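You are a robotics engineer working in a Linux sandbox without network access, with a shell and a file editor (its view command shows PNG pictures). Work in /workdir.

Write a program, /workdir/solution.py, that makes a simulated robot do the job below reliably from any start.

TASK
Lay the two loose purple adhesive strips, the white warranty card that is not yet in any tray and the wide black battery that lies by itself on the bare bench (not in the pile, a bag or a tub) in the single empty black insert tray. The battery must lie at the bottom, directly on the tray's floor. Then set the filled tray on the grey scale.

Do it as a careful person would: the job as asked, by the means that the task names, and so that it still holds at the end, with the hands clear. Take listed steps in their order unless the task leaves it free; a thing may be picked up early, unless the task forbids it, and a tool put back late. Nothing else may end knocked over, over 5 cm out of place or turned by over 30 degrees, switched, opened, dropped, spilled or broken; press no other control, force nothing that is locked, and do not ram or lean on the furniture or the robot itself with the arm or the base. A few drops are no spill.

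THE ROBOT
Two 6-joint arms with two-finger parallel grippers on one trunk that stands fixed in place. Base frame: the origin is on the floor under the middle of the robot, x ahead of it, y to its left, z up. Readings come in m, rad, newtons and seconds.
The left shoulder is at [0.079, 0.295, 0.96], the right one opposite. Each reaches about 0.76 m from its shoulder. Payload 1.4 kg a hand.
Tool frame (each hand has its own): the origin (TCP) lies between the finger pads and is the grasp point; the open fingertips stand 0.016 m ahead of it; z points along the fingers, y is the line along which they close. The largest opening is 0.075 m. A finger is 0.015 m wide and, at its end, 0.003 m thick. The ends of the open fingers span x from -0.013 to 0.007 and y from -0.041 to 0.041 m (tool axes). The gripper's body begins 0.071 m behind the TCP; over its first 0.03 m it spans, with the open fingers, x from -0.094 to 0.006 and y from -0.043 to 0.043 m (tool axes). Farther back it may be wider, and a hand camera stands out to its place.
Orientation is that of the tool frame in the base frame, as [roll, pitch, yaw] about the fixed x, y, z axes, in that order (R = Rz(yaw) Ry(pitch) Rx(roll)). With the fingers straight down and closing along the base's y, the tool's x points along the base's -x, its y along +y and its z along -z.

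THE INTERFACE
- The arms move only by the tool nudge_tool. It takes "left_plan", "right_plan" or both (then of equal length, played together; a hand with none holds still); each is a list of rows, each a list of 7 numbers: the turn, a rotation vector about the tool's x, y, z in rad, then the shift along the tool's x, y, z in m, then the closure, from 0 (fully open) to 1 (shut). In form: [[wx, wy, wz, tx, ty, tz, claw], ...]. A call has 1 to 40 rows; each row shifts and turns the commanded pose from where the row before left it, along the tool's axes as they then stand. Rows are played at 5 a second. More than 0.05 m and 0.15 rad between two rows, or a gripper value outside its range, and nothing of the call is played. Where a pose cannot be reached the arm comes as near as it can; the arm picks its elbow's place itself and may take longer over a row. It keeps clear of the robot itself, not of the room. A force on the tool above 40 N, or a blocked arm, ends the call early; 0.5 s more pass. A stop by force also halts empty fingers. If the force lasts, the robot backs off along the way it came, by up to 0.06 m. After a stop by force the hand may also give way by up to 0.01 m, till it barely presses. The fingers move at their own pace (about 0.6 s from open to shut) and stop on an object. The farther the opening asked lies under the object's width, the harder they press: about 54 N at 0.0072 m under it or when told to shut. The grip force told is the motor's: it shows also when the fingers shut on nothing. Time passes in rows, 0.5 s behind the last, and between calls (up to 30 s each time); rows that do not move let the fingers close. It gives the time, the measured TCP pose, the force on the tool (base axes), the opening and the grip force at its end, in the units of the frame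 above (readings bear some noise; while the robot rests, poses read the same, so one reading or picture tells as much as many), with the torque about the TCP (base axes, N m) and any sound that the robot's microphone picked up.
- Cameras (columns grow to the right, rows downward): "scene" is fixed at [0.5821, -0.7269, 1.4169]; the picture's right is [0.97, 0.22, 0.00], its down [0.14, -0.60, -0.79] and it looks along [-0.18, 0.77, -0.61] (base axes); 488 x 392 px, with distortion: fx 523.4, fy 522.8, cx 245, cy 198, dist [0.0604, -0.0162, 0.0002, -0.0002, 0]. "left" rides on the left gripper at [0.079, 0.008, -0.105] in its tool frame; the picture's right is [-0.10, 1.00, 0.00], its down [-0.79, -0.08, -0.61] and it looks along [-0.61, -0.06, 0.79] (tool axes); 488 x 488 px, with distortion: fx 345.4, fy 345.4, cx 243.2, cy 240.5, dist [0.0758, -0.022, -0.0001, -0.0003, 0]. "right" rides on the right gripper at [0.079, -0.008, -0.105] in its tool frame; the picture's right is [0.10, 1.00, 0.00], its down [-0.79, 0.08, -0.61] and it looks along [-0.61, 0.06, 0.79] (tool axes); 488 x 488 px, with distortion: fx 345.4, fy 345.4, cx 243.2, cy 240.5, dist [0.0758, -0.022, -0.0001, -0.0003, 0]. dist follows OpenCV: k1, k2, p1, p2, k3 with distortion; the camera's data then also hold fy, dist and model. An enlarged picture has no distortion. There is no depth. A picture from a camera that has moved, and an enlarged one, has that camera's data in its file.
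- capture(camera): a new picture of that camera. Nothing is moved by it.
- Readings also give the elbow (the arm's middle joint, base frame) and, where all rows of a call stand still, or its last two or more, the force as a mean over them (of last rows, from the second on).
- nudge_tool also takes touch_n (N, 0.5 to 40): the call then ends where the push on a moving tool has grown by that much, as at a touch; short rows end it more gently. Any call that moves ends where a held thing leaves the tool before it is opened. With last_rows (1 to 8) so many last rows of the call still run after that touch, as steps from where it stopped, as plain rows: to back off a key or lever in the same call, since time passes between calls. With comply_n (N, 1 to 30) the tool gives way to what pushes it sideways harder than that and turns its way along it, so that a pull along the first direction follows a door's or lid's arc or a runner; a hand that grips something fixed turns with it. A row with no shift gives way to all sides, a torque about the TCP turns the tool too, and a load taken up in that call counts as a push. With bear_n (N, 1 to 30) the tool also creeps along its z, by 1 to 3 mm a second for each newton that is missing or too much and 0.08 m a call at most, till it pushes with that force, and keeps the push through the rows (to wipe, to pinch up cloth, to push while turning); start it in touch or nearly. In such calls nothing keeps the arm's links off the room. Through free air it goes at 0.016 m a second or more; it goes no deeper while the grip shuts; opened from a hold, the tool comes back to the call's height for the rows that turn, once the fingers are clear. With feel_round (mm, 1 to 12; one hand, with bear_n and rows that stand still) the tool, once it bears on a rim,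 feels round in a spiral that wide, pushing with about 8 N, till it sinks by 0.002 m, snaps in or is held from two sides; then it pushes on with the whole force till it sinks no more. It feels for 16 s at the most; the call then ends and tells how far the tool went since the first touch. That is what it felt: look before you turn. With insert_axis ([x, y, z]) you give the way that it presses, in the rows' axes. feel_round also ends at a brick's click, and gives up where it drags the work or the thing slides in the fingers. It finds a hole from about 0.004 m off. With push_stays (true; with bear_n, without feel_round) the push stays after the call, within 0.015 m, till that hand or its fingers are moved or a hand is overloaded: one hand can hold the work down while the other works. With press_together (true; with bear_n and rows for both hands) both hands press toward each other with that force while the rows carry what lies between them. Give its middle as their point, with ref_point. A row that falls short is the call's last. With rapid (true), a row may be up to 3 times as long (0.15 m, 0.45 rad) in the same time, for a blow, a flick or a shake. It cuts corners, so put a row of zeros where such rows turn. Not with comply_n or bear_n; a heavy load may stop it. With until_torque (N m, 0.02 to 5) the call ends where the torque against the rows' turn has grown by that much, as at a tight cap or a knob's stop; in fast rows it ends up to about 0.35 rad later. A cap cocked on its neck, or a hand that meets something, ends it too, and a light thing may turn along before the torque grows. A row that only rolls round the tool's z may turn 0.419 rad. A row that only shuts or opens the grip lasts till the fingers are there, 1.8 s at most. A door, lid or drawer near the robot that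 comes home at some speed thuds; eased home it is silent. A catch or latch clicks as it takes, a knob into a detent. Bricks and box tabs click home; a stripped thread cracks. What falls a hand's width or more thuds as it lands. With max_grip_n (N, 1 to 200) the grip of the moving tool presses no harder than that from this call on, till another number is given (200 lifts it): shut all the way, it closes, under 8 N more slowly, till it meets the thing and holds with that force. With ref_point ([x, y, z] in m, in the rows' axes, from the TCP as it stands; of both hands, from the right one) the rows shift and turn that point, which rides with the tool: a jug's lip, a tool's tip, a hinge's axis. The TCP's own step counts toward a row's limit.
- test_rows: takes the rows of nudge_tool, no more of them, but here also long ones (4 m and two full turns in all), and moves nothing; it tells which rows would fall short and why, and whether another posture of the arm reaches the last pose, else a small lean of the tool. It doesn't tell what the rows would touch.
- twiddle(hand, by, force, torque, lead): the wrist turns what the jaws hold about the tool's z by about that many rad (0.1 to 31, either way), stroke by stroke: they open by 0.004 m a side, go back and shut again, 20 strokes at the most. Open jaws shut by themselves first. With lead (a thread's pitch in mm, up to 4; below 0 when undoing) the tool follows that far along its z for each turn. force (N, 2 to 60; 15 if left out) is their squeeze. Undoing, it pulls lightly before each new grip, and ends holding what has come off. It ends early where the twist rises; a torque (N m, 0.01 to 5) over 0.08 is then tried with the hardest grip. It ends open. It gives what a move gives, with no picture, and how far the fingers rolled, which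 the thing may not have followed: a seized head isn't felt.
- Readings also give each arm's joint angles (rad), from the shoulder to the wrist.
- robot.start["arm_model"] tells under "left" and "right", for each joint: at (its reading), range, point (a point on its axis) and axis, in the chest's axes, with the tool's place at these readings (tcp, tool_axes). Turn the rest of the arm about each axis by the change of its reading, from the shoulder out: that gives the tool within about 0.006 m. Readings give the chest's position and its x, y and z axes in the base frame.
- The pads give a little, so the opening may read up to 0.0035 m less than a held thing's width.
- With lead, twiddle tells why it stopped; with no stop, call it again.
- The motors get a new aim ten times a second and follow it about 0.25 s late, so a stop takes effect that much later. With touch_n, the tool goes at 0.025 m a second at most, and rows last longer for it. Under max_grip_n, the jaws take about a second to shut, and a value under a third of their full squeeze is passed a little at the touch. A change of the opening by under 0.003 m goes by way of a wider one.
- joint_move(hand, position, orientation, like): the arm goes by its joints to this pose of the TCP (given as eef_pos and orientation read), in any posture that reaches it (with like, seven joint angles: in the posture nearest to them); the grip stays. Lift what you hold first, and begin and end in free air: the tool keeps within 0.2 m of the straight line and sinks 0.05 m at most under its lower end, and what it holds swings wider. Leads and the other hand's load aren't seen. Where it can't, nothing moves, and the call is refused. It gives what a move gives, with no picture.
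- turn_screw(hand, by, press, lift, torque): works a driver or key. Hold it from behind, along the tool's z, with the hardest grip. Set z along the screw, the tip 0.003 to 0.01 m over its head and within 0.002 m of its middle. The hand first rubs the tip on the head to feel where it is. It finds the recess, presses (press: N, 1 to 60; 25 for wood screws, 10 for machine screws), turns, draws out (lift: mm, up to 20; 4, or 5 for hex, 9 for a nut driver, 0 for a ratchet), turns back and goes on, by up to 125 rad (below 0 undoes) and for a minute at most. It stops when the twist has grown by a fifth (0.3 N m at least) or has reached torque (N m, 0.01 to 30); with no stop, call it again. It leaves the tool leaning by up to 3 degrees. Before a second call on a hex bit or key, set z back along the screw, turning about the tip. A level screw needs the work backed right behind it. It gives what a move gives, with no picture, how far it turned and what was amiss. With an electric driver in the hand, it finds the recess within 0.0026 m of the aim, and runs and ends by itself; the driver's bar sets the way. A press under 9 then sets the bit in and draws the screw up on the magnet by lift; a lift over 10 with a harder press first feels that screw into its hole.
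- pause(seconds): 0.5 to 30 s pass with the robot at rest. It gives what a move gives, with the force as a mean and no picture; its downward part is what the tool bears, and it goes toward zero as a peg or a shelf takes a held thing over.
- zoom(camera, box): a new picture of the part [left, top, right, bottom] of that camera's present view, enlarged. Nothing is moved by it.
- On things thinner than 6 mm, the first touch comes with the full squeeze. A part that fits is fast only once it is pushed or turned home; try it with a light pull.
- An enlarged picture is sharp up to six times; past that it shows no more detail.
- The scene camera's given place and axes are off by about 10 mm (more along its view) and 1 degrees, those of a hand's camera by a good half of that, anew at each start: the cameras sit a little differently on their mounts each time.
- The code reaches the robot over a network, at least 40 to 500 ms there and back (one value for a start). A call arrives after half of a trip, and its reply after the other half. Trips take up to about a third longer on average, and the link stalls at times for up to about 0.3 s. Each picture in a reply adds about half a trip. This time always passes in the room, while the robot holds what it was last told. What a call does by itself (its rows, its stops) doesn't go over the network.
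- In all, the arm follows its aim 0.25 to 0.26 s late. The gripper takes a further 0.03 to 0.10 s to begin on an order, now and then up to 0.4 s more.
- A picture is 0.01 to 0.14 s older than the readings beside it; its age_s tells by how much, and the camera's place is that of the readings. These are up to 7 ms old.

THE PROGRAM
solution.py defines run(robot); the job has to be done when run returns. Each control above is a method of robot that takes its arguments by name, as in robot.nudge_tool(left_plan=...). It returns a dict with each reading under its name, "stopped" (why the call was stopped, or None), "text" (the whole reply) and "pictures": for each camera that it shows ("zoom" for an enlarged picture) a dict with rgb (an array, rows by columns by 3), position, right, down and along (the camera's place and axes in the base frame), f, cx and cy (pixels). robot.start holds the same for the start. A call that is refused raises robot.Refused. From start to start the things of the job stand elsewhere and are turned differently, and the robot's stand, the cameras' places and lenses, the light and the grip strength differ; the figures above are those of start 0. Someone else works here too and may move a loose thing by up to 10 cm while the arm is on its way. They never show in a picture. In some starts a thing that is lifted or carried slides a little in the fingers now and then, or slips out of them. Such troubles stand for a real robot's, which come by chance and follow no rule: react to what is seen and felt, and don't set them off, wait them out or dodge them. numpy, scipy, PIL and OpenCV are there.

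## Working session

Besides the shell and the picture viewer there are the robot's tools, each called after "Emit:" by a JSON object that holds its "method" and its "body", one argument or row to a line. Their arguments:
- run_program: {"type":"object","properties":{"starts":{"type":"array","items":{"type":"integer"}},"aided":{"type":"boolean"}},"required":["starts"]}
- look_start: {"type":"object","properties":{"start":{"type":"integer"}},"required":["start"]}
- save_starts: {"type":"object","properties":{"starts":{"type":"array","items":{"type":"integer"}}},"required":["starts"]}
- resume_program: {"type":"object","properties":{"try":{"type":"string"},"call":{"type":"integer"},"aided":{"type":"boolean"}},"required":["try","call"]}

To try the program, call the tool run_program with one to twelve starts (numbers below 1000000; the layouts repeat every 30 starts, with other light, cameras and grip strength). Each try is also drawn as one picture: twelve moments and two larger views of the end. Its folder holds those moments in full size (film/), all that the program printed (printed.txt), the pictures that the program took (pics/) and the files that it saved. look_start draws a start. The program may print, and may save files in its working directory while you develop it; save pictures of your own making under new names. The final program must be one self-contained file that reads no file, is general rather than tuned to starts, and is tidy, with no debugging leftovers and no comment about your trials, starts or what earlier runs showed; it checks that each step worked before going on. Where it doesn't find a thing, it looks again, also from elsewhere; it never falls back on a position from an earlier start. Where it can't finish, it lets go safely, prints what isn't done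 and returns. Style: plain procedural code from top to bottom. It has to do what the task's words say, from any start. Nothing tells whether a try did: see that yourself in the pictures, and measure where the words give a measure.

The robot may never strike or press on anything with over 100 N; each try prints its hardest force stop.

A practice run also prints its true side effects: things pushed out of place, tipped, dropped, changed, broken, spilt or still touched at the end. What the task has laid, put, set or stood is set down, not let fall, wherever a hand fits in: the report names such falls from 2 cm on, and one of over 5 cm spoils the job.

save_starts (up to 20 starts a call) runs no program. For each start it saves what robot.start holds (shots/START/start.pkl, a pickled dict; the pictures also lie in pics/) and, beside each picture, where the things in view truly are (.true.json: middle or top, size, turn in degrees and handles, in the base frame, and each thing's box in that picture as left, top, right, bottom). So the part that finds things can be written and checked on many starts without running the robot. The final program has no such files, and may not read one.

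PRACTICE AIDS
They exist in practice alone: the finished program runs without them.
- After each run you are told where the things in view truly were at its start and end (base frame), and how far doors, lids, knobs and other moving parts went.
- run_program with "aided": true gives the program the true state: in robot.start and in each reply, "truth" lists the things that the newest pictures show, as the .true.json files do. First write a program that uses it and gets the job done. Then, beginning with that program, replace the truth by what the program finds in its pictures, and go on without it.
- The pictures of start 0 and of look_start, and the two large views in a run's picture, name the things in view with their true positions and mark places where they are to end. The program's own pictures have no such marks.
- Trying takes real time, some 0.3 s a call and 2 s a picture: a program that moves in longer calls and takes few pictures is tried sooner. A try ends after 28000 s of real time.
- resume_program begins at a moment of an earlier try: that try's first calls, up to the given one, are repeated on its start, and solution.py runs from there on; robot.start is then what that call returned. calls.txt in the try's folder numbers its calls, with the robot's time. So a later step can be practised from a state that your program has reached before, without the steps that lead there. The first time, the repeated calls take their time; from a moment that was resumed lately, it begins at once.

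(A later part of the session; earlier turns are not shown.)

View /workdir/view/m.png

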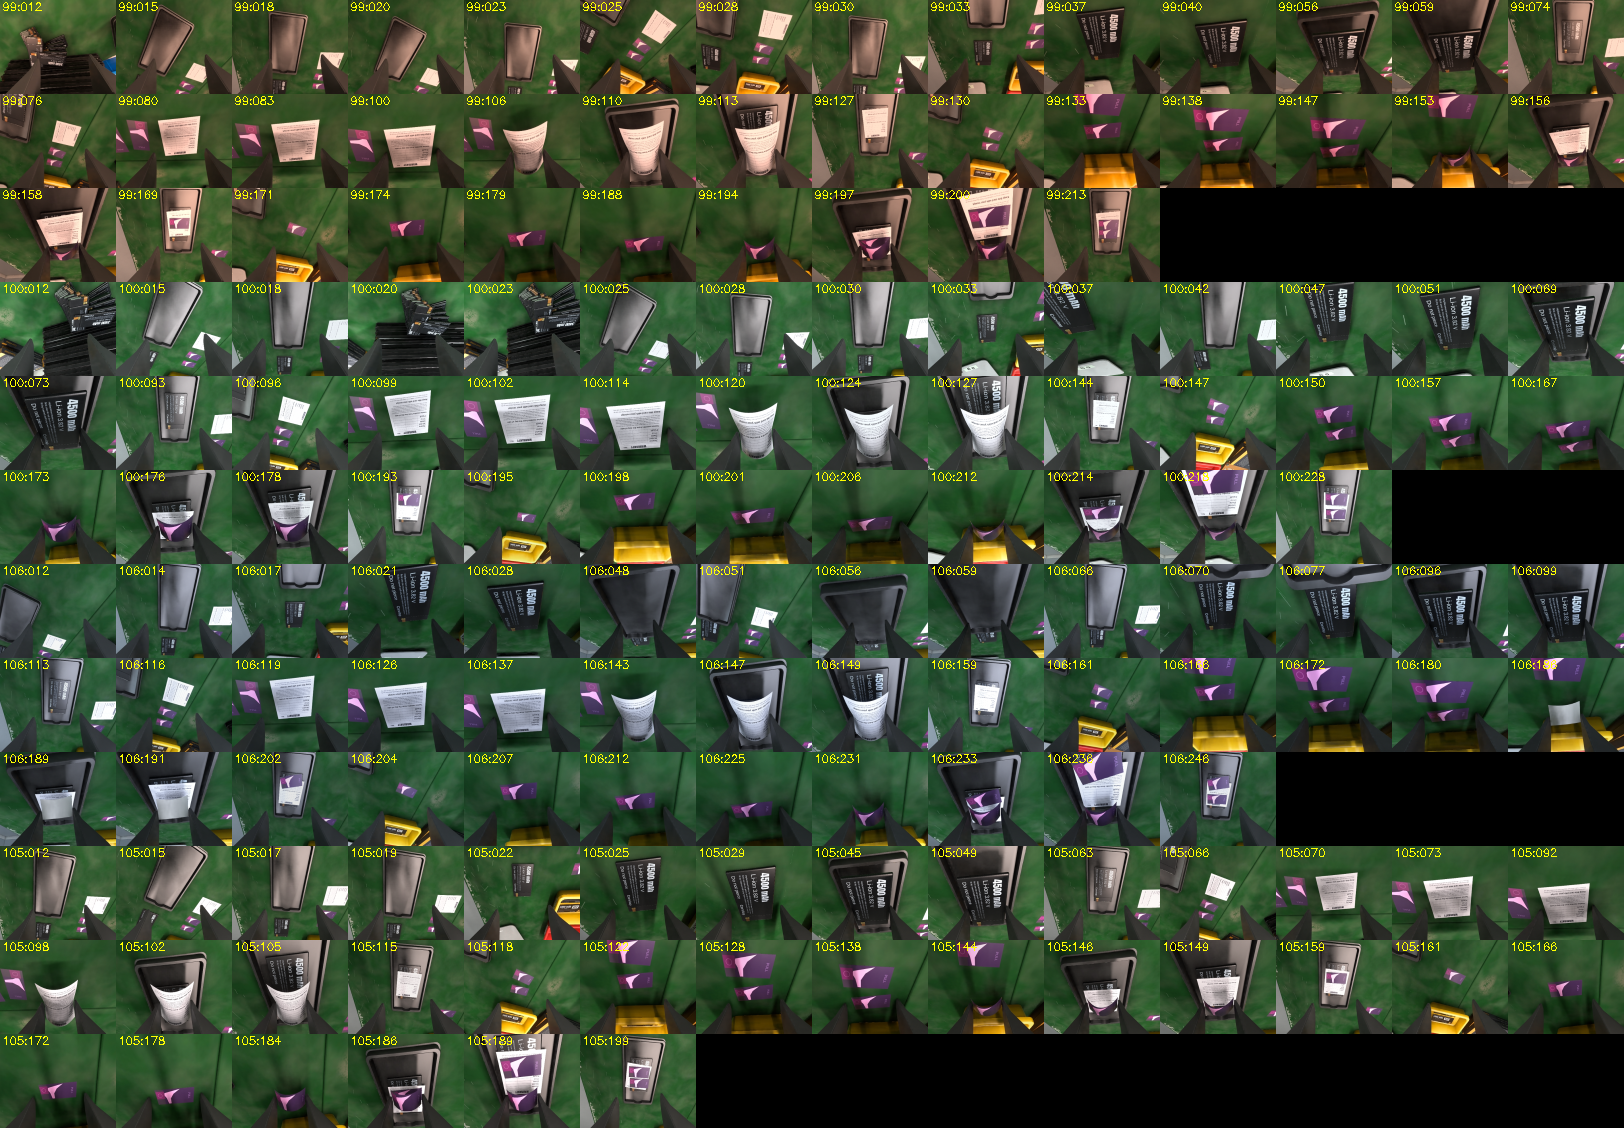

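```bash
cd /workdir; python - <<'E'
import cv2,numpy as np,glob,os
def sheet(starts,cam,skip,out,n,size):
    rows=[]
    for s in starts:
        fs=sorted(glob.glob(f'runs/074_start{s}/pics/*_{cam}.png'))[skip:]
        ims=[]
        for f in fs:
            im=cv2.resize(cv2.imread(f)[:330,40:448],size,interpolation=cv2.INTER_AREA); cv2.putText(im,f"{s}:{os.path.basename(f)[:3]}",(2,10),0,0.36,(0,255,255),1); ims.append(im)
        while len(ims)%n: ims.append(np.zeros_like(ims[0]))
        rows+=[np.hstack(ims[i:i+n]) for i in range(0,len(ims),n)]
    cv2.imwrite(out,np.vstack(rows))
sheet([97,98,101,102,103,104,108],'left',4,'view/m.png',16,(100,81))
sheet([97,99,102,104,105,107,108],'right',3,'view/n.png',16,(100,81))
E
```

```text
(no output)
```

View /workdir/view/m.png

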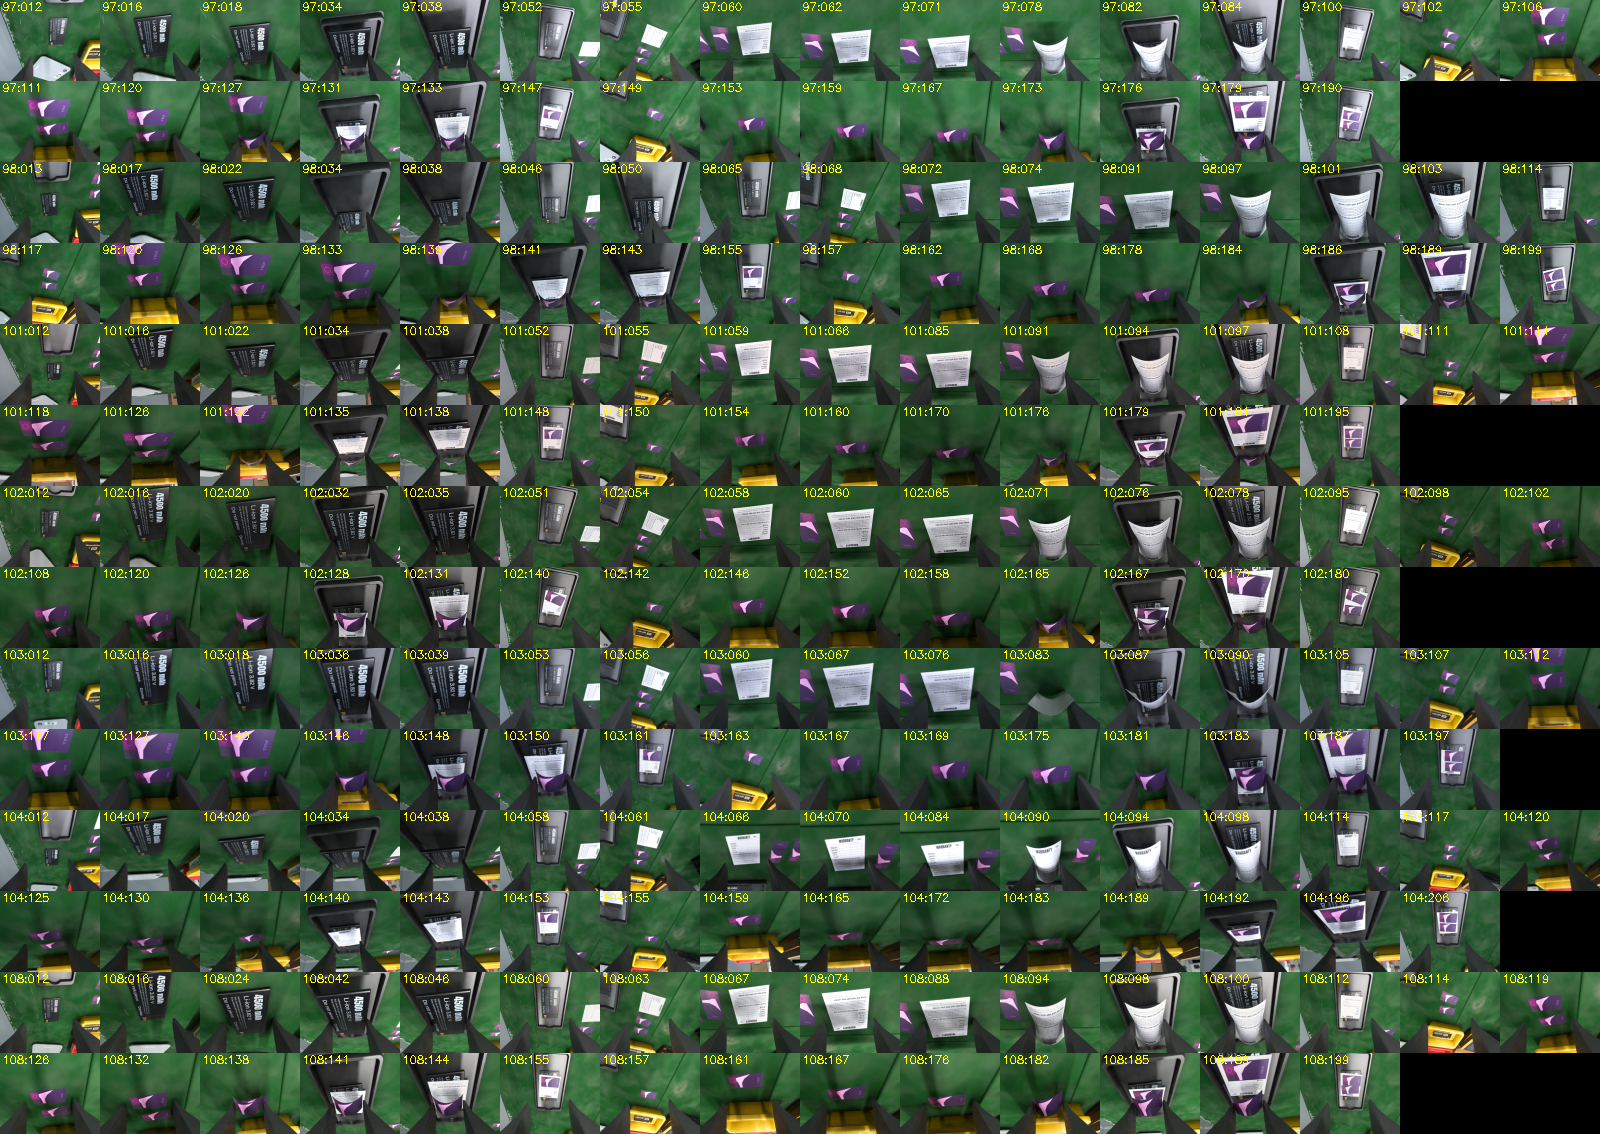

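View /workdir/view/n.png

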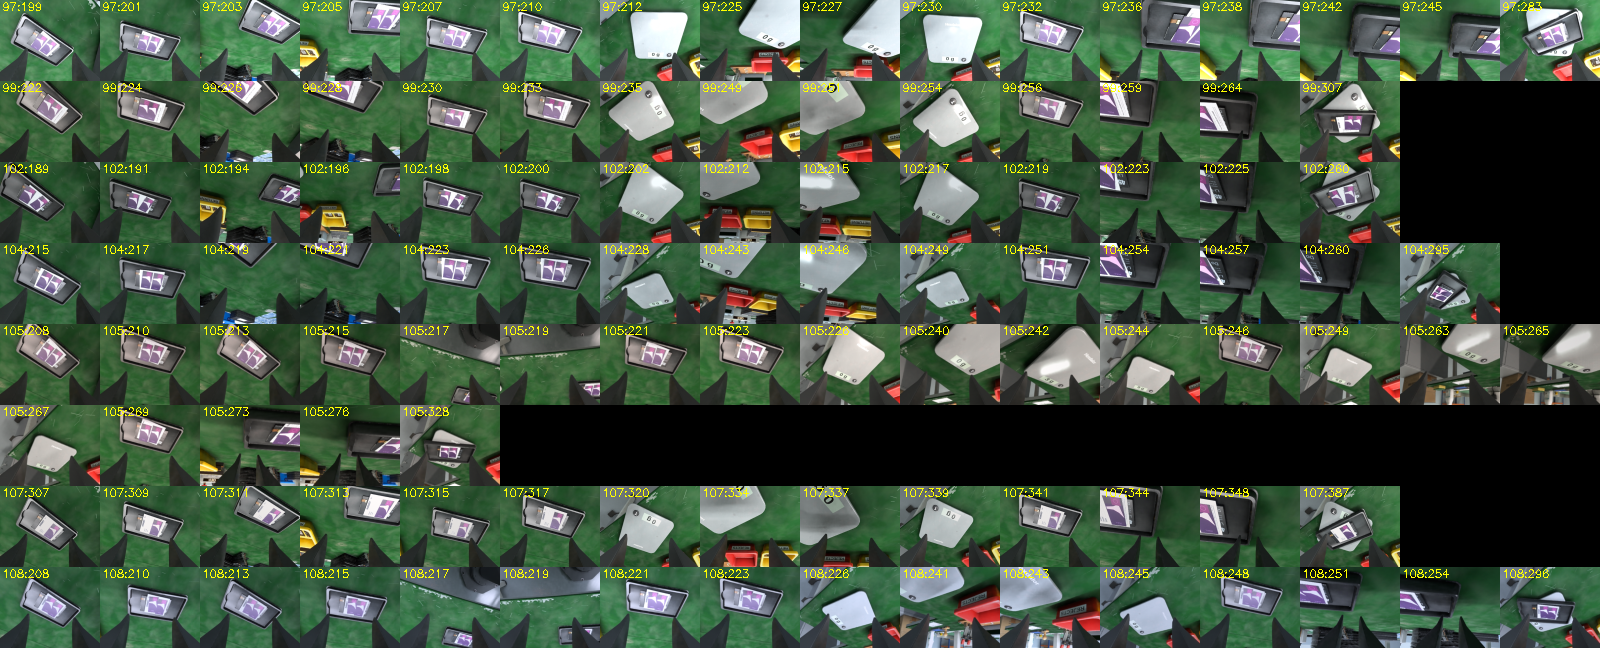

